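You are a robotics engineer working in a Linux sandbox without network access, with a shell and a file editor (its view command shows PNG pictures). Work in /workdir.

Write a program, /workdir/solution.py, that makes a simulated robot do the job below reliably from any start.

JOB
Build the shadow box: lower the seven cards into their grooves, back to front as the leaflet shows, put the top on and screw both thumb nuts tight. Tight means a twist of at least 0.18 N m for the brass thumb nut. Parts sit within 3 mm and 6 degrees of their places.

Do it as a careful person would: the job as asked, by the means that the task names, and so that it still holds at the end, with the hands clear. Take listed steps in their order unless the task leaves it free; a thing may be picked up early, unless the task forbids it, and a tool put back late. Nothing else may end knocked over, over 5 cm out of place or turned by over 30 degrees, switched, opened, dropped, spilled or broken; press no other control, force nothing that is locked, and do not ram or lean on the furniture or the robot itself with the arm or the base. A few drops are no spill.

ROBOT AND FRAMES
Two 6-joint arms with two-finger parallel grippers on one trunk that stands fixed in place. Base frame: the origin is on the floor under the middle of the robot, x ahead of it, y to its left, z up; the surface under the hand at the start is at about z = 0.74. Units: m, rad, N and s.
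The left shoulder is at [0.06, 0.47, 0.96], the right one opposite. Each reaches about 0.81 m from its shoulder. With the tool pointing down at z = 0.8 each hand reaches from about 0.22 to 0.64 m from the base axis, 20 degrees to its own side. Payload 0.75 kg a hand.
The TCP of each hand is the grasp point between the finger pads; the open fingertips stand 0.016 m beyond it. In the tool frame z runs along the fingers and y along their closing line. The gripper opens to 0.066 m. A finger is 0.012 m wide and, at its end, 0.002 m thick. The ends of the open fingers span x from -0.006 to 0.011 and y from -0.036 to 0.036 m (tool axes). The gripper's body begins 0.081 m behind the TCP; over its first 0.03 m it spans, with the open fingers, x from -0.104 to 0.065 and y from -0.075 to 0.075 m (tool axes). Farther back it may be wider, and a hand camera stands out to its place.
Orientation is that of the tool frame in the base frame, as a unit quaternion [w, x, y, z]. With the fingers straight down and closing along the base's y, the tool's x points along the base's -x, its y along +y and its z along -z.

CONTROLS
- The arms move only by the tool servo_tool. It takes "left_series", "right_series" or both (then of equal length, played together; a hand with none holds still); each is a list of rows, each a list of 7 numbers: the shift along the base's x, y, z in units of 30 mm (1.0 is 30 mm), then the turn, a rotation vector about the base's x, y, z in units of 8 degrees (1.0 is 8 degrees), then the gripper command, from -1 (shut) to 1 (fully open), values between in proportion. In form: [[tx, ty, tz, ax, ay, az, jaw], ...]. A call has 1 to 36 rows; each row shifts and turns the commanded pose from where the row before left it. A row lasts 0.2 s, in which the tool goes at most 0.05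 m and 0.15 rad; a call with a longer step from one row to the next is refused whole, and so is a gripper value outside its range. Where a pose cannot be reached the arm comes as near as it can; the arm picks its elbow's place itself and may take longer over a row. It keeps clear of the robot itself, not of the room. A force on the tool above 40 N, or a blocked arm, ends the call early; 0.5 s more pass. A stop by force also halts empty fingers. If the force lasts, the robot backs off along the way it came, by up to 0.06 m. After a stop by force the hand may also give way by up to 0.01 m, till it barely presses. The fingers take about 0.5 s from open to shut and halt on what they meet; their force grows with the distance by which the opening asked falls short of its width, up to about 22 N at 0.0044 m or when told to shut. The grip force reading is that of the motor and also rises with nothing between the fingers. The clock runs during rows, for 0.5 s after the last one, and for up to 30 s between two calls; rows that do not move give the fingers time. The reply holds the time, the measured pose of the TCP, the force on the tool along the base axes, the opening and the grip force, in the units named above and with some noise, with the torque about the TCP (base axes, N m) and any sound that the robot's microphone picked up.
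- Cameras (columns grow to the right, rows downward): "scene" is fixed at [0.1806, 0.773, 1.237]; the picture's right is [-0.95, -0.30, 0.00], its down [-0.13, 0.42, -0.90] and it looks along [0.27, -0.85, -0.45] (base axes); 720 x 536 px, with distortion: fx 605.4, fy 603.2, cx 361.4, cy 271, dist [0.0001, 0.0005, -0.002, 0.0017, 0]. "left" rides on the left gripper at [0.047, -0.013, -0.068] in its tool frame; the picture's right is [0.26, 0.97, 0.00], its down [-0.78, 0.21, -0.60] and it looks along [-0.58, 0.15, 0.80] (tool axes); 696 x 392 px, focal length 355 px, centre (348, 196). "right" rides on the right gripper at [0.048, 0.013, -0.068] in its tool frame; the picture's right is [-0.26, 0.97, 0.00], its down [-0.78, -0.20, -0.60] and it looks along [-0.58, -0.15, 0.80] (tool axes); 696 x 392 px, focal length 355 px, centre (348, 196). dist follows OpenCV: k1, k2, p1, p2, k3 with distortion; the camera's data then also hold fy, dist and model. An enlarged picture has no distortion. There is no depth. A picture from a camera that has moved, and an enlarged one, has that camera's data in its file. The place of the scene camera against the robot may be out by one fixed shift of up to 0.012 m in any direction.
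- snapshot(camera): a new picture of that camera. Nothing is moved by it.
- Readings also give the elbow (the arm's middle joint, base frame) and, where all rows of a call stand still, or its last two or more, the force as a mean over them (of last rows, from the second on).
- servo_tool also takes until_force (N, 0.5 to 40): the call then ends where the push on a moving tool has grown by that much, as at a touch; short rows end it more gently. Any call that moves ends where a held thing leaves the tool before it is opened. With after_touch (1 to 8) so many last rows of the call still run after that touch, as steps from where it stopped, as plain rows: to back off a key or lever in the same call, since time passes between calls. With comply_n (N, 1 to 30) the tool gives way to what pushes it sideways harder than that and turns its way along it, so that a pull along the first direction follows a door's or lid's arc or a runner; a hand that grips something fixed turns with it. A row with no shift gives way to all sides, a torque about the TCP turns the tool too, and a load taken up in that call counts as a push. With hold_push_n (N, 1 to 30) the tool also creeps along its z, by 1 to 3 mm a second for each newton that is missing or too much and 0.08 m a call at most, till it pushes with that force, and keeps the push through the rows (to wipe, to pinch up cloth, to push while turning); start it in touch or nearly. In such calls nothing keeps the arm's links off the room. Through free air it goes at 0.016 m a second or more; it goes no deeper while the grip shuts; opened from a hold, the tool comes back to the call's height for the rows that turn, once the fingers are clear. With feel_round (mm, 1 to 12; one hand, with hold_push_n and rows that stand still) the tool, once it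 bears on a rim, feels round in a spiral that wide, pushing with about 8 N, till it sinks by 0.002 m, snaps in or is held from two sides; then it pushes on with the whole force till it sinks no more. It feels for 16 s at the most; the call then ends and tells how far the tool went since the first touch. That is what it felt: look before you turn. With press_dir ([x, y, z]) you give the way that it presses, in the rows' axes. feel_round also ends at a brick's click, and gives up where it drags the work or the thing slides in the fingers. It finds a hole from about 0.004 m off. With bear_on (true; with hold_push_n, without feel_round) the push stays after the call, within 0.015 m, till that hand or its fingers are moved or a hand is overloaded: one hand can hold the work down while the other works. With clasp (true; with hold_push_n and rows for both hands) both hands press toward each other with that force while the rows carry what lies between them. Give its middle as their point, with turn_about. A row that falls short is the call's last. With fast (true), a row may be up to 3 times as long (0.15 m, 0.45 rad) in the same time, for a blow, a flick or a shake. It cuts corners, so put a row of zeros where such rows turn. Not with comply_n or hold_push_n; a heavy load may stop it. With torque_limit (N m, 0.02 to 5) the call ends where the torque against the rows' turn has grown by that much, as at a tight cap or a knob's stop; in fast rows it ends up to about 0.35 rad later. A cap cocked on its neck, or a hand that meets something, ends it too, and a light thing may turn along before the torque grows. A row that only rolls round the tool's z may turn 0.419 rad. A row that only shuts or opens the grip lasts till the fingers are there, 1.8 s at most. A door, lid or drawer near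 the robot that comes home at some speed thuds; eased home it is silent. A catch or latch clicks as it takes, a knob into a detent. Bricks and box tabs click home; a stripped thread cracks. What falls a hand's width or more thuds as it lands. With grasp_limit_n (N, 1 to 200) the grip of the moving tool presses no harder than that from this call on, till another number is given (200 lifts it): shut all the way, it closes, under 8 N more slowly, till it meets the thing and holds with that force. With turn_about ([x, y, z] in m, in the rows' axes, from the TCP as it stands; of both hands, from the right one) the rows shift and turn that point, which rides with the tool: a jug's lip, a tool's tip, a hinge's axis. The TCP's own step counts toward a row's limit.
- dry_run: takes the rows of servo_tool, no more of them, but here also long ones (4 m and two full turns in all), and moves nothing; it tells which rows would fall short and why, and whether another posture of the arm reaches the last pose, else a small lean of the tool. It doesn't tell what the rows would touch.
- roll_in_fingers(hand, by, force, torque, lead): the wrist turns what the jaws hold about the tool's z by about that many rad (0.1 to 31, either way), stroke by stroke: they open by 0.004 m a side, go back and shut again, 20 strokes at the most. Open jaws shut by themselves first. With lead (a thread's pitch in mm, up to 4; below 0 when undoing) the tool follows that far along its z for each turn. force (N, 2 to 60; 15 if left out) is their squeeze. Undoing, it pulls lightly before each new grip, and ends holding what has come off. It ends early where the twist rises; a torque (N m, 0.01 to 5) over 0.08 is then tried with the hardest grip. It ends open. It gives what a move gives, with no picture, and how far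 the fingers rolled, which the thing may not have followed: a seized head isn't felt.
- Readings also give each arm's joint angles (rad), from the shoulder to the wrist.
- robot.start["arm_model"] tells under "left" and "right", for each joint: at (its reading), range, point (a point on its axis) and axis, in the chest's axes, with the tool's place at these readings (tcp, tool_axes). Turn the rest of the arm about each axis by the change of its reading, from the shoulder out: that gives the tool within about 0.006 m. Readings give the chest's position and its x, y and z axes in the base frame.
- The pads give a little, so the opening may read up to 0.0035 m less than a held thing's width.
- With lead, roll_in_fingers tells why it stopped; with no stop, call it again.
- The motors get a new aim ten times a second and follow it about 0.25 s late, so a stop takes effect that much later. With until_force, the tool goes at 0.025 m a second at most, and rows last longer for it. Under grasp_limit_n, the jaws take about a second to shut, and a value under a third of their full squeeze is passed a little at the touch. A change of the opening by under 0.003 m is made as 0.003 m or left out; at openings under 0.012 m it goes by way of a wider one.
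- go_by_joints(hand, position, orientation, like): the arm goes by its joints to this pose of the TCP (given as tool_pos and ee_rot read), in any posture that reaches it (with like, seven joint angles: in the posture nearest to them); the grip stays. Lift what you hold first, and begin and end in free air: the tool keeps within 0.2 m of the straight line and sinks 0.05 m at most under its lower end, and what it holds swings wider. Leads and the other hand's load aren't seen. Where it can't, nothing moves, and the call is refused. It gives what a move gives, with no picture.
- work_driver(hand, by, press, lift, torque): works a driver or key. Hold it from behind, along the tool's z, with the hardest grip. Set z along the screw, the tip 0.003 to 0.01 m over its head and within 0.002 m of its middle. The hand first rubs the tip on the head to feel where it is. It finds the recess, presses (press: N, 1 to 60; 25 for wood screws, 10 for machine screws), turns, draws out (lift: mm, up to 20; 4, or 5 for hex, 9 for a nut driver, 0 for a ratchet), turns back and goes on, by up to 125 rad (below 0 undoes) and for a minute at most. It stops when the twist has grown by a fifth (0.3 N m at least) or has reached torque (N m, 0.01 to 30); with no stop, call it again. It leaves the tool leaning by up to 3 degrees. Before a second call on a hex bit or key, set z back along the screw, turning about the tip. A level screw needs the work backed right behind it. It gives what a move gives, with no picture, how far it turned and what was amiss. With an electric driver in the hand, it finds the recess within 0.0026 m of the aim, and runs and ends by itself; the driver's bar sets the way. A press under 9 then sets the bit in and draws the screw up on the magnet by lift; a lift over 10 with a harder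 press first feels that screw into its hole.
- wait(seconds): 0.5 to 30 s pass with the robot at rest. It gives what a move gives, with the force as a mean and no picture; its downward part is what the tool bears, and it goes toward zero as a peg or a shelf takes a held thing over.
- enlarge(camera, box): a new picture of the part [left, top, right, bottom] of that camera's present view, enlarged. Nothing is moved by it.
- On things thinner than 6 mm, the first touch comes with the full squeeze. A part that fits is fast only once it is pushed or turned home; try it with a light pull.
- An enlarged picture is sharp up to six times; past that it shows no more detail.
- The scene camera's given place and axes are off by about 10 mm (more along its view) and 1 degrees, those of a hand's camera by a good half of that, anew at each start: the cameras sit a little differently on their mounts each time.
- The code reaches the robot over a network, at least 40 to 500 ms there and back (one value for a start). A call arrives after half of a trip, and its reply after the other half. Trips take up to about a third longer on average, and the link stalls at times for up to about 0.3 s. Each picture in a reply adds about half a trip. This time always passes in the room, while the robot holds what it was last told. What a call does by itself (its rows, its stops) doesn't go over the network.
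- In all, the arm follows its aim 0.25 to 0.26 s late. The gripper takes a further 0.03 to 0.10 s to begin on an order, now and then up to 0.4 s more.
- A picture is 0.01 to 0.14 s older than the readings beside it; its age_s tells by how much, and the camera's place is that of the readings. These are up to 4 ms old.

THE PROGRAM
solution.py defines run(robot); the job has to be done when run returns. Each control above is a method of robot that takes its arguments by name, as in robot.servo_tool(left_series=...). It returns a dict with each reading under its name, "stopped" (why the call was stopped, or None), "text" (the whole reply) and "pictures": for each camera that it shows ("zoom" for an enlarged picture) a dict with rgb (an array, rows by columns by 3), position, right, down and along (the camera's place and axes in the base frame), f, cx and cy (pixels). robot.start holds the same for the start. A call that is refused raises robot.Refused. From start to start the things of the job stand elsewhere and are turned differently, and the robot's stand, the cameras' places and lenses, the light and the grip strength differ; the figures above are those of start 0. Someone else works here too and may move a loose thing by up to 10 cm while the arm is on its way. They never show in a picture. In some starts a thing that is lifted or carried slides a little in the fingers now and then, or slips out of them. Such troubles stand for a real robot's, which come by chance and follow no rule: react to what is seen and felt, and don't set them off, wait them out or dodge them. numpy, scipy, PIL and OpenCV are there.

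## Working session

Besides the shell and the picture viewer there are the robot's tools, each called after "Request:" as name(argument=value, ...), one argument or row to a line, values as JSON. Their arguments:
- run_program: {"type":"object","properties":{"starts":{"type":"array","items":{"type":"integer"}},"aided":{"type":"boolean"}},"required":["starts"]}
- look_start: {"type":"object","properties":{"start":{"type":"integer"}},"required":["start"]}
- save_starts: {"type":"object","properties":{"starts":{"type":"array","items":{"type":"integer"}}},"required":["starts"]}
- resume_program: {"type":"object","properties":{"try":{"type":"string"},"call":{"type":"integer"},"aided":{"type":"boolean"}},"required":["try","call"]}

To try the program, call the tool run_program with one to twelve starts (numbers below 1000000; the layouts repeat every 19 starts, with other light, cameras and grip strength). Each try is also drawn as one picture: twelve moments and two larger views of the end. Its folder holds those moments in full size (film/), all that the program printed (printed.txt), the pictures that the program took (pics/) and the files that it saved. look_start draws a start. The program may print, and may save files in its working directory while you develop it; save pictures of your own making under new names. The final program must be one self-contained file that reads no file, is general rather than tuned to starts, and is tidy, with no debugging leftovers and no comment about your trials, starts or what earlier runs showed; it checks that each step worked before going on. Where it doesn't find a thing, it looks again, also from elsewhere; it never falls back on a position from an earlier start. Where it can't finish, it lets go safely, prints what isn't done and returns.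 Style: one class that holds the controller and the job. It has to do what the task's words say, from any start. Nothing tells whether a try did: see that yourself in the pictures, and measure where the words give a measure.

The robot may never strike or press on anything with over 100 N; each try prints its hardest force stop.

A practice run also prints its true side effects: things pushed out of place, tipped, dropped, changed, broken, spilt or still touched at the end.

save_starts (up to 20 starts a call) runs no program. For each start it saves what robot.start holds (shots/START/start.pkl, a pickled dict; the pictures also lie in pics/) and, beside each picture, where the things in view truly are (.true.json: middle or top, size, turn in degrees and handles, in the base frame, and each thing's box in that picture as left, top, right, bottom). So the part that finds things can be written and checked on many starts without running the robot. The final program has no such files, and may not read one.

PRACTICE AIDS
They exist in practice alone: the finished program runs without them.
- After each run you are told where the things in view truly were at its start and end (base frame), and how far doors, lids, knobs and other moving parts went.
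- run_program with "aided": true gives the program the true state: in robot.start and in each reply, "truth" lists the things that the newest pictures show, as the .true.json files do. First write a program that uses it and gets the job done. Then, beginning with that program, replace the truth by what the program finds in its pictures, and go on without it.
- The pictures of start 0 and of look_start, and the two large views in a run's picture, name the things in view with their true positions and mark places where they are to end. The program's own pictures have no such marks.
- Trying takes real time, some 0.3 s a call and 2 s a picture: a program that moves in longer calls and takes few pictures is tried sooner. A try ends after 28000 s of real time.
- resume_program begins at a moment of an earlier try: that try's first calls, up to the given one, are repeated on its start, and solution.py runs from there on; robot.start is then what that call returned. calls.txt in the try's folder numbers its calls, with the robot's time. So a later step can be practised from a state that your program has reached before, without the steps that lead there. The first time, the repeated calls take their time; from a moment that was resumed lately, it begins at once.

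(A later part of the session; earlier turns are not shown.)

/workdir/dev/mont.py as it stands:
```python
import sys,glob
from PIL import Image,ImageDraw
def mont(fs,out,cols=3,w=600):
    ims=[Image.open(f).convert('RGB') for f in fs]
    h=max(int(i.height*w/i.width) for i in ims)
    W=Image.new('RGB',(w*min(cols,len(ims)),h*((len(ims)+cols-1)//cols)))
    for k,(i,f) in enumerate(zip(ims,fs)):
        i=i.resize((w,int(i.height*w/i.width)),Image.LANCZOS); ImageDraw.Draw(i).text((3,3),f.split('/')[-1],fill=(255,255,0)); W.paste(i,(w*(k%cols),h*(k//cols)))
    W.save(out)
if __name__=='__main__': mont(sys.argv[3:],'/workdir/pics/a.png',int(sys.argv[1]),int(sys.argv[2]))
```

```bash
cd /workdir && tail -n +27 runs/016_start25/log.txt | cut -c1-170; python3 dev/mont.py 3 520 $(ls runs/016_start25/pics/*.png | tail -9)
```

```text
 18  29.8 pink 0.646 [292.04 195.75 747.06] [ 0.02 -0.14 -0.23]
 18  29.8 blue 0.513 [412.27 195.06 745.96] [ 0.02 -0.39  0.37]
 18  29.8 green 0.464 [352.2  194.79 749.44] [-0.01 -0.35  1.74]
 19  33.9   mv right [ 269. -200.  991.] [13.  7. -1.] err [-0.8 -0.6 -0.3] 1.0deg st 0.393 F [-2.7, -4.3, -4.9] op 0.066
 20  33.9 purple 0.624 [ 419.4  -179.13  746.66] [-0.04 -0.18 -0.56]
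 20  33.9 teal 0.455 [ 474.67 -178.52  748.56] [-0.   -0.01 -0.28]
 20  33.9 black 0.654 [ 360.   -178.58  745.55] [-0.06 -1.01 -0.53]
 21  37.8   mv right [ 324. -147.  956.] [72. 27. -4.] err [ 1.   1.5 -1.3] 1.4deg st 0.384 F [1.5, 2.7, -0.4] op 0.066
 22  42.4   mv left [469. 205. 904.] [ 92. -24.  -1.] err [-3.2  0.8 -9.2] 2.3deg st 0.463 F [-0.8, -0.9, -3.5] op 0.066
 23  43.6   mv left [469. 205. 884.] [ 92. -24.  -1.] err [ 1.7 -0.8  4.5] 0.5deg st 0.458 F [5.8, -2.6, 0.9] op 0.066
 24  43.6 yellow 0.799 [ 4.18  1.11 -0.31] [ 0.    0.1  -0.27]
 25  45.3   mv left [474. 205. 856.] [ 90. -24.   0.] err [-1.8  0.3 -1.8] 0.1deg st 0.460 F [3.0, -1.8, -0.8] op 0.0241
 26  46.6   mv left [474. 205. 856.] [ 90. -24.   0.] err [-2.5  1.3 -2.6] 0.5deg st 0.460 F [-4.4, 0.2, -2.3] op 0.0241
 27  47.8   mv left [474. 205. 856.] [ 90. -24.   0.] err [0.5 0.8 0.1] 0.2deg st 0.460 F [-5.1, 2.2, -1.6] op 0.0241
 28  49.2   mv left [474. 205. 836.] [ 90. -24.   0.] err [ 3.3 -1.2  4.4] 0.4deg st 0.457 F [1.9, -0.6, 0.2] op 0.0241
 29  50.4   mv left [474. 205. 836.] [ 90. -24.   0.] err [1.4 0.1 0.5] 0.4deg st 0.457 F [0.9, -0.2, -1.2] op 0.0241
 30  51.7   mv left [474. 205. 836.] [ 90. -24.   0.] err [ 0.3 -0.   0.1] 0.3deg st 0.457 F [8.6, -3.8, -0.2] op 0.0241
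 32  54.3   mv left [474. 204. 861.] [ 90. -24.  -0.] err [-3.1  1.3 -4.8] 0.6deg st 0.460 F [-1.9, 0.4, -1.9] op 0.0013
 33  56.1   mv left [471. 206. 965.] [ 90. -24.   0.] err [ 3.9 -1.4 -1. ] 0.3deg st 0.488 F [1.2, -1.1, -1.6] op 0.0013
 34  58.6   mv left [425.  21. 965.] [ 90. -24.  -0.] err [ 0.4 -0.5  0.7] 0.6deg st 0.550 F [-9.1, 9.7, -5.0] op 0.0013
 35  58.6 frame 0.69 [ 0.05 -0.01 -0.61 -0.11  0.03  0.09]
 35  58.6 yellow 0.934 [  1.24   2.36 125.52   0.38  -0.47   0.31] moved [ 0.26  2.48 -2.74 -0.13 -0.02  0.25]
 36  60.1   mv left [425.  19. 959.] [ 90. -24.   0.] err [ 0.1 -0.5  2.9] 0.6deg st 0.550 F [4.6, -5.1, 2.4] op 0.0013
 37  61.5   mv left [425.  19. 959.] [ 90. -24.   0.] err [-2.   0.4 -2.1] 0.3deg st 0.550 F [-1.8, 1.5, -0.9] op 0.0013
 38  62.7   mv left [425.  19. 959.] [ 90. -24.   0.] err [-0.7  1.7 -4. ] 0.7deg st 0.550 F [-9.2, 7.4, -5.2] op 0.0013
 39  63.9   mv left [425.  19. 959.] [ 90. -24.   0.] err [ 0.7  0.5 -1.2] 0.3deg st 0.550 F [-8.6, 7.1, -5.0] op 0.0013
 40  65.3   mv left [425.  19. 936.] [ 90. -24.   0.] err [-0.4 -1.6  5.6] 0.7deg st 0.543 F [-1.7, 1.0, -1.2] op 0.0013
 41  65.3 frame 0.683 [ 0.08  0.1   0.05  0.03  0.02 -0.02]
 41  65.3 yellow 0.954 [ -0.35  -3.42 101.44  -0.84  -0.25  -0.01] moved [-0.27 -0.66 -0.66 -0.13  0.04 -0.15]
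 42  66.9   mv left [425.  19. 937.] [ 90. -24.   0.] err [-1.   0.2 -0.5] 0.2deg st 0.544 F [-0.6, 1.2, -0.6] op 0.0013
 43  66.9 frame 0.684 [-0.02 -0.03  0.03  0.01 -0.   -0.01]
 43  66.9 yellow 0.931 [-0.82  0.34 95.86 -0.06 -0.17 -0.12] moved [ 0.03  0.09 -0.04 -0.05 -0.09  0.01]
 44  69.1   mv left [425.  19. 912.] [ 90. -24.   0.] err [ 1.2 -1.5  0.5] 0.0deg st 0.537 F [0.9, -0.2, -1.1] op 0.0013
 45  69.1 frame 0.683 [ 0.62 -1.7  -0.15  0.01 -0.02 -0.57]
 45  69.1 yellow 0.907 [ 0.71  0.22 71.39  0.2  -0.14  0.44] moved [ 0.08 -0.22 -0.61  0.24 -0.18 -0.15]
 46  71.5   mv left [426.  17. 860.] [ 89. -24.   0.] err [0.1 1.7 0.9] 0.3deg st 0.529 F [-2.3, 2.1, -0.9] op 0.0013
 47  71.5 frame 0.678 [-0.21  0.52  0.31 -0.03 -0.01  0.13]
 47  71.5 yellow 0.92 [ 1.54  2.79 16.33 -0.64  2.09 -0.77] moved [ 1.28  1.72 -2.64 -0.64  2.05 -0.34]
 49  74.9   mv left [426.  19. 910.] [ 89. -24.   1.] err [ 0.1  0.2 -6.7] 0.8deg st 0.538 F [-3.3, 3.2, -2.5] op 0.0142
 50  76.1   mv right [ 325. -148.  956.] [72. 27. -4.] err [ 1.1 -0.1  1. ] 0.4deg st 0.384 F [3.4, 3.1, 1.3] op 0.066
 51  79.0   mv left [292. 206. 904.] [ 90. -24.   0.] err [ 1.  -2.8 18. ] 1.5deg st 0.322 F [0.5, -2.1, 1.4] op 0.066
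 52  80.4   mv left [292. 206. 884.] [ 90. -24.   0.] err [-0.   0.1 -2.9] 0.6deg st 0.314 F [3.3, -2.0, 0.2] op 0.066
 53  80.4 pink 0.659 [ 1.9  -1.11 -0.16] [-0.47 -0.18 -0.24]
 54  82.0   mv left [294. 206. 856.] [ 90. -24.   0.] err [-0.1 -0.  -0.9] 0.5deg st 0.307 F [7.2, -3.8, 0.0] op 0.0241
 55  83.4   mv left [294. 206. 836.] [ 90. -24.   0.] err [-0.7  1.2  0.6] 0.3deg st 0.303 F [4.1, -4.5, -2.0] op 0.0241
 57  86.2   mv left [293. 207. 862.] [ 89. -24.   0.] err [-1.9  1.1 -0.2] 0.2deg st 0.308 F [-2.0, -0.3, -1.2] op 0.0013
 58  88.0   mv left [291. 209. 965.] [ 89. -24.   0.] err [ 1.4  1.  -3.8] 0.4deg st 0.349 F [-4.8, 1.7, -5.1] op 0.0013
 59  90.7   mv left [416.  22. 965.] [ 89. -24.   1.] err [ 2.8 -1.  -6.1] 0.5deg st 0.545 F [-8.4, 9.2, -4.3] op 0.0013
 60  90.7 frame 0.7 [ 0.15  0.17 -0.53  0.01  0.05  0.04]
 60  90.7 pink 0.933 [ -0.17  -2.3  119.57  -0.21   0.64  -0.68] moved [-2.5  -1.77 -1.82 -0.6   0.57 -0.44]
 61  92.4   mv left [417.  23. 936.] [ 89. -23.  -0.] err [ 0.4  0.7 -1.2] 0.3deg st 0.536 F [9.7, -8.9, 2.2] op 0.0013
 62  92.4 frame 0.684 [-0.13  0.02  0.22  0.02 -0.01 -0.  ]
 62  92.4 pink 0.891 [ 1.24  2.54 93.17  0.37 -0.16  0.38] moved [ 1.08  1.74 -1.77  0.33 -0.4   0.21]
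 63  94.0   mv left [417.  22. 938.] [ 89. -24.   0.] err [-2.1  0.5 -3.3] 0.5deg st 0.538 F [1.4, -0.3, -0.9] op 0.0013
 64  94.0 frame 0.691 [-0.04 -0.03 -0.01 -0.   -0.05  0.02]
 64  94.0 pink 0.895 [-2.18  1.31 92.87  0.63  0.03  0.06] moved [-0.23  0.09 -0.19  0.17 -0.05 -0.01]
 65  95.6   mv left [417.  22. 938.] [ 89. -24.   0.] err [-0.8 -1.3  1.5] 0.2deg st 0.537 F [3.8, -4.4, 1.1] op 0.0013
 66  95.6 frame 0.69 [ 0.01 -0.02 -0.02 -0.    0.02 -0.02]
 66  95.6 pink 0.914 [-0.59 -1.37 98.06 -0.12  0.04  0.02] moved [ 0.37  0.12  0.16 -0.01 -0.01  0.09]
 67  97.7   mv left [417.  22. 913.] [ 89. -24.   0.] err [ 2.2 -0.9  6.8] 0.7deg st 0.530 F [3.0, -2.8, 2.3] op 0.0013
 68  97.7 frame 0.675 [ 0.66 -0.86 -0.   -0.04 -0.   -0.37]
 68  97.7 pink 0.856 [ 1.36 -0.37 77.91 -0.36  0.13  0.04] moved [-0.87  0.39 -0.43  0.09  0.55 -0.03]
 69 100.2   mv left [417.  20. 860.] [ 89. -24.   0.] err [-1.3  2.2 -2.5] 0.3deg st 0.520 F [9.5, -8.9, 0.0] op 0.0013
 70 101.4   mv left [417.  20. 860.] [ 89. -24.   0.] err [-3.3  3.  -1.9] 0.5deg st 0.520 F [-8.3, 7.3, -2.4] op 0.0013
 71 102.6   mv left [417.  20. 860.] [ 89. -24.   0.] err [-0.4 -0.2 -0.1] 0.3deg st 0.520 F [-7.5, 8.0, -1.8] op 0.0013
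 72 102.6 frame 0.661 [-1.85  0.09  0.07  0.05  0.05 -0.16]
 72 102.6 pink 0.745 [-0.    2.61 20.66  0.02  0.49  0.1 ] moved [-1.13  2.83  2.41  0.1   0.37  0.12]
 74 105.7   mv left [418.  20. 911.] [ 89. -24.   0.] err [ 1.8 -1.1 -4.8] 0.5deg st 0.531 F [-4.1, 3.5, -2.8] op 0.0142
 75 111.7   mv left [322. 167. 955.] [-72. -26.  -4.] err [ 1.8 -3.4 13.2] 3.0deg st 0.370 F [1.4, -2.8, 0.7] op 0.0657
 76 117.8   mv right [ 419. -189.  904.] [-91.  24.  -0.] err [-4.8 -0.7 -4.4] 3.2deg st 0.429 F [-2.8, -1.0, -2.4] op 0.066
 77 119.0   mv right [ 419. -189.  884.] [-91.  24.  -0.] err [3.7 0.4 3.5] 0.6deg st 0.424 F [6.8, 3.5, 1.0] op 0.066
 78 119.0 purple 0.628 [0.97 2.4  0.09] [-0.01  0.53 -0.33]
 79 120.8   mv right [ 420. -189.  856.] [-90.  24.  -0.] err [-0.9 -1.  -0.2] 0.2deg st 0.419 F [1.3, 1.5, -0.8] op 0.0241
 80 122.3   mv right [ 420. -189.  836.] [-90.  24.  -0.] err [ 0.2 -1.  -1.4] 0.2deg st 0.416 F [4.5, 1.3, 0.1] op 0.0241
 81 123.5   mv right [ 420. -189.  836.] [-90.  24.  -0.] err [-0.6  0.8 -0.3] 0.2deg st 0.416 F [1.9, 0.4, -2.5] op 0.0241
 83 126.2   mv right [ 420. -188.  860.] [-91.  24.  -0.] err [-1.8 -0.8 -1.5] 0.5deg st 0.420 F [-6.0, -1.6, -2.3] op 0.0013
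 84 128.0   mv right [ 418. -189.  964.] [-90.  24.   0.] err [ 2.6  2.1 -0.4] 0.4deg st 0.451 F [-4.9, -2.7, -4.3] op 0.0013
 85 130.4   mv right [405.   0. 964.] [-91.  24.  -0.] err [ 2.3 -0.7 -2.8] 0.6deg st 0.552 F [-2.9, -2.4, -2.2] op 0.0013
 86 130.4 frame 0.711 [-0.34  0.23  0.63  0.14 -0.02 -0.16]
 86 130.4 purple 0.908 [  2.78  -0.71 122.34  -0.72  -0.1    0.38] moved [-0.22  0.64 -1.1  -0.09  0.09  0.11]
 87 132.0   mv right [405.  -1. 957.] [-92.  24.  -1.] err [ 0.8  2.  -1.7] 0.2deg st 0.548 F [5.5, 6.6, 1.2] op 0.0013
 88 133.2   mv right [405.  -1. 957.] [-92.  24.  -1.] err [-0.8  1.1 -1.5] 0.2deg st 0.548 F [6.9, 8.7, 1.6] op 0.0013
 89 134.7   mv right [405.  -1. 935.] [-92.  24.  -1.] err [-0.1 -1.6  2.8] 0.2deg st 0.541 F [4.3, 4.0, 1.1] op 0.0013
 90 134.7 frame 0.704 [ 0.02 -0.03  0.14 -0.01  0.   -0.  ]
 90 134.7 purple 0.954 [-0.29 -0.64 99.21  0.77  0.04  0.09] moved [-0.47  0.7   0.09  0.64  0.19 -0.02]
 91 136.8   mv right [405.  -0. 910.] [-92.  23.  -1.] err [-1.4 -0.9  2.3] 0.4deg st 0.536 F [7.7, 7.4, 1.9] op 0.0013
 92 136.8 frame 0.706 [-0.02 -0.19  0.01  0.02  0.02 -0.07]
 92 136.8 purple 0.876 [-0.6   0.2  74.2   0.19 -0.57  0.2 ] moved [ 0.51  0.26  0.4  -0.18 -0.38  0.06]
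 93 139.2   mv right [405.  -1. 856.] [-92.  24.  -0.] err [-0.2 -0.  -1.8] 0.2deg st 0.525 F [-1.5, -0.6, -1.6] op 0.0013
 94 139.2 frame 0.698 [-0.4  -0.51 -0.11 -0.02 -0.   -0.06]
 94 139.2 purple 0.829 [-0.81  0.3  16.5   0.31  0.37  0.55] moved [-0.89 -0.   -0.23  0.39  0.33  0.36]
 96 142.4   mv right [405.  -1. 905.] [-92.  24.  -0.] err [-1.3 -3.1 -3.3] 0.4deg st 0.535 F [-5.9, -6.3, -3.2] op 0.0142
 97 148.5   mv right [ 323. -149.  956.] [72. 27. -4.] err [ 3.2  4.  10.2] 3.3deg st 0.382 F [6.4, 5.0, 3.1] op 0.066
```

View /workdir/pics/a.png

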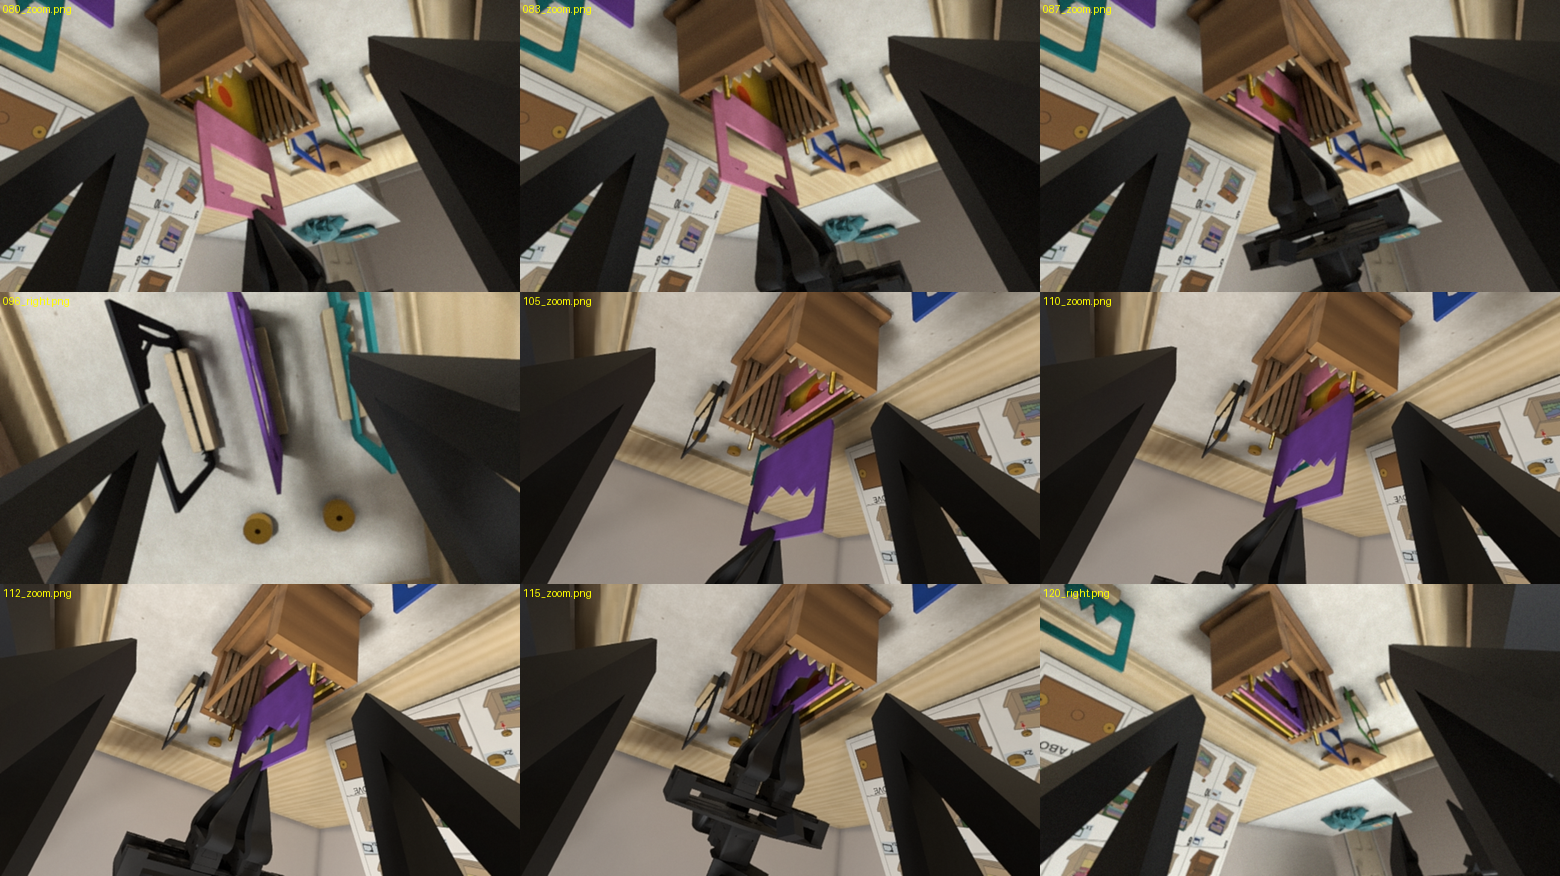

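```bash
cd /workdir && ls -la . src dev && wc -l src/*.py && cat solution.py
```

```text
.:
total 52
drwxr-xr-x  8 agent agent 4096 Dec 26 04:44 .
drwxr-xr-x 22 root  root  4096 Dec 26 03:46 ..
drwxr-xr-x  3 agent agent 4096 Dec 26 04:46 dev
drwxr-xr-x  2 agent agent 4096 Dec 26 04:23 pics
drwxr-xr-x 26 agent agent 4096 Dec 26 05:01 runs
drwxr-xr-x 41 agent agent 4096 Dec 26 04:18 shots
-rw-r--r--  1 agent agent  277 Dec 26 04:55 solution.py
drwxr-xr-x  2 agent agent 4096 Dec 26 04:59 src
drwxr-xr-x  3 agent agent 4096 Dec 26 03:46 start0
-rw-r--r--  1 agent agent  803 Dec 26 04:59 t.py
-rw-r--r--  1 agent agent 1558 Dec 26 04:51 t2.py
-rw-r--r--  1 agent agent  721 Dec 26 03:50 tab.py

dev:
total 92
drwxr-xr-x 3 agent agent  4096 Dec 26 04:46 .
drwxr-xr-x 8 agent agent  4096 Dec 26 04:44 ..
drwxr-xr-x 2 agent agent  4096 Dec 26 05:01 __pycache__
-rw-r--r-- 1 agent agent  1774 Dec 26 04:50 ba.py
-rw-r--r-- 1 agent agent  3092 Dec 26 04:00 base.py
-rw-r--r-- 1 agent agent   206 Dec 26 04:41 build.py
-rw-r--r-- 1 agent agent  2206 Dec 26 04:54 harness.py
-rw-r--r-- 1 agent agent 38767 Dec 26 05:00 job.py
-rw-r--r-- 1 agent agent   575 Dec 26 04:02 mont.py
-rw-r--r-- 1 agent agent  2539 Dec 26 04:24 parts.py
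-rw-r--r-- 1 agent agent  1403 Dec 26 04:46 tools.py
-rw-r--r-- 1 agent agent  8460 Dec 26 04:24 vis.py

src:
total 60
drwxr-xr-x 2 agent agent 4096 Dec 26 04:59 .
drwxr-xr-x 8 agent agent 4096 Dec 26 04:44 ..
-rw-r--r-- 1 agent agent 4307 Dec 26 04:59 a_geometry.py
-rw-r--r-- 1 agent agent 3761 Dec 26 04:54 b_models.py
-rw-r--r-- 1 agent agent 8360 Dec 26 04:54 c_fit.py
-rw-r--r-- 1 agent agent 7736 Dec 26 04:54 e_robot.py
-rw-r--r-- 1 agent agent 8762 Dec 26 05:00 f_find.py
-rw-r--r-- 1 agent agent 5833 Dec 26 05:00 h_cards.py
  129 src/a_geometry.py
   76 src/b_models.py
  160 src/c_fit.py
  157 src/e_robot.py
  149 src/f_find.py
  103 src/h_cards.py
  774 total
import sys; sys.path.insert(0,'/workdir/dev')
from harness import *
def run(robot):
    s=Dev(robot)
    try:
        s.survey(); s.dump('s0.pkl')
        for c in CARDS[:3]:
            s.tag=c; s.insert_card(c)
        s.watch('right'); s.look('right')
    finally: s.dump()
```

```bash
cd /workdir && cat src/a_geometry.py src/b_models.py src/c_fit.py
```

```text
"""Build the shadow box: seven cards into their grooves, the top on, both thumb nuts tight.

Every part is found by its colour and then measured by fitting an outline model to the edges in a
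hand camera's picture. The arms' joint offsets are calibrated on the frame. While one hand sets a
part in, the other one watches it and the frame together.
"""
import cv2
import numpy as np
from numpy.linalg import inv, norm
from scipy.optimize import least_squares
from scipy.spatial.transform import Rotation

MM = 0.001
DEG = np.pi / 180
SIDE = {"left": 1, "right": -1}
OTHER = {"left": "right", "right": "left"}
DOWN = np.diag([-1.0, 1.0, -1.0])
JOINTS = [0, 1, 3, 4, 5, 6]
OPEN = 0.066
REACH = 0.592
FINGERTIP = np.array([3.8, 0, 16]) * MM

# The cards from back to front, as the leaflet shows them.
CARDS = ["yellow", "pink", "purple", "blue", "teal", "green", "black"]
GROOVES = dict(zip(CARDS, np.linspace(27, -27, 7) * MM))
CARD_HEIGHT, GROOVE_FOOT, WALL_TOP, STUD_TOP, STUD_Y = 84 * MM, 6.4 * MM, 91.4 * MM, 115 * MM, 67 * MM

# Ranges of hue, saturation and brightness, with the tray's floor as white.
PAINTS = {"yellow": ((37, 60), (0.58, 1), (0.25, 2)), "pink": ((315, 352), (0.22, 0.7), (0.35, 2)),
          "purple": ((252, 290), (0.3, 1), (0.15, 2)), "blue": ((208, 242), (0.42, 1), (0.15, 2)),
          "teal": ((165, 200), (0.4, 1), (0.15, 2)), "green": ((90, 145), (0.33, 1), (0.12, 2)),
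          "black": ((0, 360), (0, 0.35), (0, 0.3)), "oak": ((20, 34.5), (0.37, 0.72), (0.15, 1.1)),
          "brass": ((32, 45), (0.7, 1), (0.2, 1.2)), "tray": ((0, 360), (0, 0.14), (0.5, 2))}


class Trouble(Exception):
    """A step could not be done."""


# Poses are 4 x 4 matrices.

def rotmat(vector):
    return cv2.Rodrigues(np.array(vector, float))[0]


def rotvec(matrix):
    return Rotation.from_matrix(matrix).as_rotvec()


def pose(place=(0, 0, 0), axes=np.eye(3)):
    result = np.eye(4)
    result[:3, :3], result[:3, 3] = axes, place
    return result


def shift(x=0, y=0, z=0):
    return pose((x, y, z))


def level(place, yaw):
    return pose(place, rotmat([0, 0, yaw]))


def yaw_of(T):
    return np.arctan2(T[1, 0] - T[0, 1], T[0, 0] + T[1, 1])


def twist(step):
    return pose(step[:3], rotmat(step[3:]))


def untwist(T):
    return np.r_[T[:3, 3], rotvec(T[:3, :3])]


def apply(T, points):
    return np.asarray(points) @ T[:3, :3].T + T[:3, 3]


def unit(vectors):
    return vectors / np.maximum(norm(vectors, axis=-1, keepdims=True), 1e-12)


def wrap(angle, period=2 * np.pi):
    return (angle + period / 2) % period - period / 2


def tool_pose(place, yaw, lean=(0, 0)):
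    """The tool pointing down, turned by yaw and then leant about the x and y axes."""
    return pose(place, rotmat([*lean, 0]) @ rotmat([0, 0, yaw]) @ DOWN)


def tool_angles(T):
    """Yaw and lean of a tool pose."""
    axis = np.cross([0, 0, -1], T[:3, 2])
    lean = unit(axis) * np.arctan2(norm(axis), -T[2, 2])
    return np.r_[yaw_of(rotmat(-lean) @ T[:3, :3] @ DOWN), lean[:2]]


def between(start, end, pace):
    """Poses along the straight way from start to end, one for each row."""
    a, b = (np.r_[T[:3, 3], tool_angles(T)] for T in (start, end))
    turn = abs(b[3] - a[3]) + norm(b[4:] - a[4:])
    count = int(max(norm(b[:3] - a[:3]) / pace, turn / min(0.12, 5 * pace))) + 1
    return [tool_pose(v[:3], v[3], v[4:]) for v in np.linspace(a, b, count + 1)[1:]]


def forward(arm, angles):
    """The tool's pose and its Jacobian."""
    T, axes, points = np.eye(4), [], []
    for axis, point, angle in zip(arm["axes"], arm["points"], angles - arm["zero"]):
        axes.append(T[:3, :3] @ axis)
        points.append(apply(T, point))
        turn = rotmat(axis * angle)
        T = T @ pose(point - turn @ point, turn)
    T = T @ arm["tool"]
    return T, np.hstack([np.cross(axes, T[:3, 3] - points), axes]).T


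def inverse(arm, goal, angles):
    """The joint angles next to the given ones that put the tool at goal."""
    for _ in range(40):
        T, J = forward(arm, angles)
        error = np.r_[goal[:3, 3] - T[:3, 3], rotvec(goal[:3, :3] @ T[:3, :3].T)]
        if np.abs(error).max() < 1e-5:
            break
        step = np.linalg.solve(J.T @ J + 1e-5 * np.eye(6), J.T @ error)
        angles = angles + step / max(1, np.abs(step).max() / 0.3)
    return angles
# A model is a set of convex solids with their edges. Sizes are given in mm.

def loft(low, high, fine=False):
    """The solid between two polygons. The edges of a fine one are fitted only from close by."""
    low, high = np.array(low, float) * MM, np.array(high, float) * MM
    n = len(low)
    k = np.arange(n)
    after = np.roll(k, -1)
    caps = [np.cross(p[1] - p[0], p[2] - p[1]) for p in (low, high)]
    normals = unit(np.vstack([np.cross(low[after] - low, high - low)] + caps))
    anchors = np.vstack([low, low[0], high[0]])
    corners = np.vstack([low, high])
    normals *= np.sign(((anchors - corners.mean(0)) * normals).sum(1))[:, None]
    return dict(corners=corners, planes=np.c_[normals, (normals * anchors).sum(1)],
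                a=np.vstack([low, low, high]), b=np.vstack([high, low[after], high[after]]),
                n1=normals[np.r_[k, k, k]], n2=normals[np.r_[np.roll(k, 1), [n] * n, [n + 1] * n]],
                fine=np.full(3 * n, fine))


def rectangle(x, y, z):
    return [(x[0], y[0], z), (x[1], y[0], z), (x[1], y[1], z), (x[0], y[1], z)]


def block(x, y, z, fine=False):
    return loft(rectangle(x, y, z[0]), rectangle(x, y, z[1]), fine)


def cone(x, y, z, radii, fine=False, sides=16):
    a = np.arange(sides) * 2 * np.pi / sides
    return loft(*[np.c_[x + r * np.cos(a), y + r * np.sin(a), np.full(sides, h)] for r, h in zip(radii, z)], fine)


def model(solids, creases=True):
    result = {key: np.concatenate([s[key] for s in solids]) for key in ("a", "b", "n1", "n2", "fine", "planes")}
    result["crease"] = ((result["n1"] * result["n2"]).sum(1) < 0.8) & creases
    result["hulls"] = [s["corners"] for s in solids]
    result["first"] = np.cumsum([0] + [len(s["planes"]) for s in solids[:-1]])
    return result


def frame_model():
    """Origin under the middle of the base, x toward the back."""
    inside, rail = (-60, 60), (-39.1, -34.3)
    solids = [block((-47.3, 47), (-82, 82), (0, 6.4)), block((34.6, 38.7), inside, (6.4, 91.2)),
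              block(rail, inside, (86.1, 91.2)), block(rail, inside, (6.4, 13.5), True)]
    for s in (1, -1):
        wall = [(60, 6.4), (74, 6.4), (74, 91.4), (62, 91.4), (60, 85)]
        solids += [loft(*[[(x, s * y, z) for y, z in wall] for x in (-39.1, 38.3)]),
                   block(rail, (s * 54.6, s * 60), (13.5, 86.1), True),
                   cone(0, s * 67, (91.4, 111.3), (2.3, 2.3), sides=12),
                   cone(0, s * 67, (111.3, 113), (2.3, 1), True, 12)]
        rib = [(-3, 6.4), (3, 6.4), (3, 85), (1, 91.5), (-1, 91.5), (-3, 85)]
        for middle in np.arange(8) * 9 - 31.5:
            solids.append(loft(*[[(middle + x, s * y, z) for x, z in rib] for y in (54.5, 62)], True))
    return model(solids)


def card_model():
    """Origin in the middle of the lower edge, x through the card."""
    outline = [(-56.8, 0), (56.8, 0), (59, 7), (59, 84), (-59, 84), (-59, 7)]
    return model([loft(*[[(x, y, z) for y, z in outline] for x in (-1.2, 1.2)])], creases=False)


def finger_model(opening, whole=False):
    """Both fingers in the tool's frame: the outlines of their ends, or all the room that they take."""
    x, y, z = ((-25, 23), (6, 33), -50) if whole else ((-13.9, 16.15), (3.55, 17.15), -20)
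    half, solids = opening / MM / 2, []
    for s in (1, -1):
        finger = loft(rectangle((-1.2, 8.8), s * (half + np.array([0.1, 1.75])), 16), rectangle(x, s * (half + np.array(y)), z))
        solids.append({**finger, **{key: finger[key][:8] for key in ("a", "b", "n1", "n2", "fine")}})
    return model(solids, creases=False)


FRAME, CARD = frame_model(), card_model()
TOP = model([block((-43.5, 43.5), (-80, 80), (0, 6)), cone(0, 0, (6, 23), (10, 10), True)])
NUT = model([cone(0, 0, (4, 13), (13, 13), sides=24)])
# Fitting models to pictures. T is the pose of the model in the camera's frame.

def project(pic, points):
    return pic["f"] * points[..., :2] / np.maximum(points[..., 2:], 1e-3) + [pic["cx"], pic["cy"]]


def hidden(shape, eye, points, margin):
    """Which of the points the shape, grown by margin, hides from the eye."""
    normals, distance = shape["planes"][:, :3], shape["planes"][:, 3] + margin
    slope = (eye - points) @ normals.T
    t = (distance - points @ normals.T) / np.where(np.abs(slope) < 1e-12, 1e-12, slope)
    enter = np.maximum.reduceat(np.where(slope < 0, t, 0), shape["first"], axis=1)
    leave = np.minimum.reduceat(np.where(slope >= 0, t, 1), shape["first"], axis=1)
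    return (np.maximum(enter, 0) < np.minimum(leave, 1)).any(1)


def edge_points(pic, shape, T, spacing, fine=True, blockers=()):
    """Points on the edges in view, with their pixels and the edges' outward normals in the picture."""
    eye = inv(T)[:3, 3]
    a, b = shape["a"], shape["b"]
    front1, front2 = (((eye - a) * shape[n]).sum(1) > 0 for n in ("n1", "n2"))
    edges = np.flatnonzero(((front1 != front2) | (front1 & shape["crease"])) & (fine | ~shape["fine"]))
    along = project(pic, apply(T, b[edges])) - project(pic, apply(T, a[edges]))
    length = norm(along, axis=1)
    count = np.clip(np.round(length / spacing), length > 2, 150).astype(int)
    owner = np.repeat(np.arange(len(edges)), count)
    t = (np.arange(len(owner)) - (np.cumsum(count) - count)[owner] + 0.5) / count[owner]
    points = a[edges][owner] + t[:, None] * (b - a)[edges][owner]
    seen = apply(T, points)
    pixels = project(pic, seen)
    size = np.array(pic["clear"].shape[::-1])
    keep = (seen[:, 2] > 0.02) & ((pixels > 4) & (pixels < size - 4)).all(1)
    keep[keep] = pic["clear"][tuple(pixels[keep, ::-1].astype(int).T)]
    keep[keep] = ~hidden(shape, eye, points[keep], -0.25 * MM)
    for other, place in blockers:
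        back = inv(place)
        keep[keep] = ~hidden(other, back[:3, 3], apply(back, seen[keep]), 0.5 * MM)
    normals = (unit(along)[:, ::-1] * [-1, 1])[owner]
    outward = project(pic, apply(T, points + MM * (shape["n1"] + shape["n2"])[edges][owner])) - pixels
    normals[(normals * outward).sum(1) < 0] *= -1
    return points[keep], pixels[keep], normals[keep]


def sample(image, pixels):
    return cv2.remap(image, np.float32(pixels), None, cv2.INTER_LINEAR, borderMode=cv2.BORDER_REPLICATE)


def nearby_edges(pic, pixels, normals, reach):
    """Offsets and strengths of the three strongest edges along each normal; with paint, only where it ends."""
    steps = np.arange(-reach - 2, reach + 2.01, 0.5)
    profile = 0
    for aside in (-2, 0, 2):
        at = (pixels + aside * normals[:, ::-1] * [1, -1])[:, None] + steps[:, None] * normals[:, None]
        profile += sample(pic["tone"], at) / 3
    slope = np.sqrt(((profile[:, 2:] - profile[:, :-2]) ** 2).mean(2))
    middle = slope[:, 1:-1]
    contrast = middle / (profile[:, 2:-2].mean(2) + 25)
    peaks = np.where((middle > slope[:, :-2]) & (middle >= slope[:, 2:]) & (contrast > 0.012), contrast, 0)
    if "paint" in pic:
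        inner, outer = (sample(pic["paint"], pixels[:, None] + (steps[2:-2, None] + d) * normals[:, None]) for d in (-2.5, 2.5))
        peaks *= inner - outer > 0.3
    k = np.argsort(-peaks, axis=1)[:, :3]
    strength = np.take_along_axis(peaks, k, 1)
    strength[strength < 0.25 * strength[:, :1]] = 0
    a, b, c = (np.take_along_axis(slope, k + i, 1) for i in range(3))
    offsets = steps[k + 2] + 0.25 * (a - c) / np.minimum(a - 2 * b + c, -1e-9)
    return np.where(strength > 0, offsets, 1e3), strength


def refine(pic, shape, T, spread, blockers=(), reaches=(8, 5, 3, 2)):
    """Pull the model onto the nearest edges; spread is how far it may shift and turn in its own axes.

    Returns the pose, the share of its edges that were found, and the fit's information matrix.
    """
    start, prior = inv(T), np.diag(np.array(spread, float) ** -2)
    for reach in reaches:
        points, pixels, normals = edge_points(pic, shape, T, 6, reach < 4, blockers)
        if len(points) < 10:
            return T, 0, prior
        offsets, strength = nearby_edges(pic, pixels, normals, reach)
        targets = (pixels * normals).sum(1)[:, None] + offsets
        for width in np.linspace(reach, max(reach / 2, 1.3), 4):
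            seen = apply(T, points)
            misses = targets - (project(pic, seen) * normals).sum(1)[:, None]
            weights = np.minimum(strength / 0.05, 1) * np.maximum(1 - (misses / width) ** 2, 0) ** 2
            best = np.arange(len(points)), weights.argmax(1)
            miss, weight = misses[best], weights[best]
            depth = seen[:, 2:]
            pull = pic["f"] / depth * np.c_[normals, -(normals * seen[:, :2] / depth).sum(1)] @ T[:3, :3]
            J = np.c_[pull, np.cross(points, pull)] / width
            information = J.T @ (J * weight[:, None]) + prior
            T = T @ twist(np.linalg.solve(information, J.T @ (weight * miss) / width - prior @ untwist(start @ T)))
    return T, weight.mean(), information


def edge_maps(pic, cell=3):
    """For twelve directions, a coarse map of how well the picture's edges agree with it."""
    if "maps" not in pic:
        tone = pic["paint"] if "paint" in pic else np.log(pic["tone"] + 25)
        gx, gy = (np.atleast_3d(cv2.Sobel(tone, cv2.CV_32F, *d, scale=1 / 8)) for d in ((1, 0), (0, 1)))
        xx, yy, xy = (cv2.blur(v.mean(2), (3, 3)) for v in (gx * gx, gy * gy, gx * gy))
        size = np.hypot(xx - yy, 2 * xy) + 1e-9
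        strong = np.minimum(np.sqrt(size) / 0.03, 1)
        pic["maps"] = []
        for angle in np.arange(12, dtype=np.float32) * np.float32(np.pi / 6):
            agree = strong * np.maximum(((xx - yy) * np.cos(angle) + 2 * xy * np.sin(angle)) / size, 0) ** 4
            agree = cv2.GaussianBlur(cv2.dilate(agree, np.ones((cell + 1, cell + 1))), (0, 0), cell / 2)[::cell, ::cell]
            pic["maps"].append(agree - 0.6 * cv2.GaussianBlur(agree, (0, 0), 6))
    return pic["maps"]


def fit(pic, shape, guesses, radius, spread, blockers=(), slide=False, reaches=(8, 5, 3, 2), cell=3):
    """Move each guess over the picture by up to radius pixels and refine the likeliest ones.

    A guess is moved by turning it about the camera or, with slide, by shifting it.
    """
    n = int(radius / cell) + 1
    maps = [np.pad(m, n + 1) for m in edge_maps(pic, cell)]
    found = []
    for T in guesses:
        points, pixels, normals = edge_points(pic, shape, T, 3 * cell, False, blockers)
        if len(points) < 10:
            continue
        directions = np.round(np.arctan2(normals[:, 1], normals[:, 0]) / np.pi * 12).astype(int) % 12
        cells = np.round(pixels / cell).astype(int) + 1
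        votes = sum(maps[d][v:v + 2 * n + 1, u:u + 2 * n + 1] for (u, v), d in zip(cells, directions))
        move = (np.array(np.unravel_index(votes.argmax(), votes.shape))[::-1] - n) * cell
        ray = np.r_[pixels.mean(0) - [pic["cx"], pic["cy"]], pic["f"]]
        if slide:
            moved = shift(*move / pic["f"] / np.mean(1 / apply(T, points)[:, 2]))
        else:
            moved = pose(axes=rotmat(np.cross(unit(ray), unit(ray + [*move, 0]))))
        found.append((votes.max() / len(points), moved @ T))
    found.sort(key=lambda item: -item[0])
    fits = [refine(pic, shape, T, spread, blockers, reaches) for _, T in found[:4]]
    return max(fits, key=lambda item: item[1], default=(None, 0, None))


def soften(image):
    return cv2.GaussianBlur(np.float32(image), (0, 0), 0.8)


def variant(pic, **changes):
    return {**{key: value for key, value in pic.items() if key != "maps"}, **changes}


def painted(pic, colour):
    """The picture with a map of where it has that colour."""
    low, high = np.float32(PAINTS[colour]).T.copy()
    hsv = cv2.cvtColor(pic["tone"] / pic["white"], cv2.COLOR_RGB2HSV)
    return variant(pic, paint=soften((cv2.inRange(hsv, low, high) > 0) & pic["clear"]))


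def silhouette(pic, shape, T, grow=0):
    mask = np.zeros(pic["rgb"].shape[:2], np.uint8)
    for hull in shape["hulls"]:
        corners = apply(T, hull)
        if corners[:, 2].min() > 0.002:
            cv2.fillConvexPoly(mask, cv2.convexHull(np.int32(project(pic, corners) * 8)), 1, shift=3)
    return cv2.dilate(mask, np.ones((2 * grow + 1, 2 * grow + 1))) > 0
```

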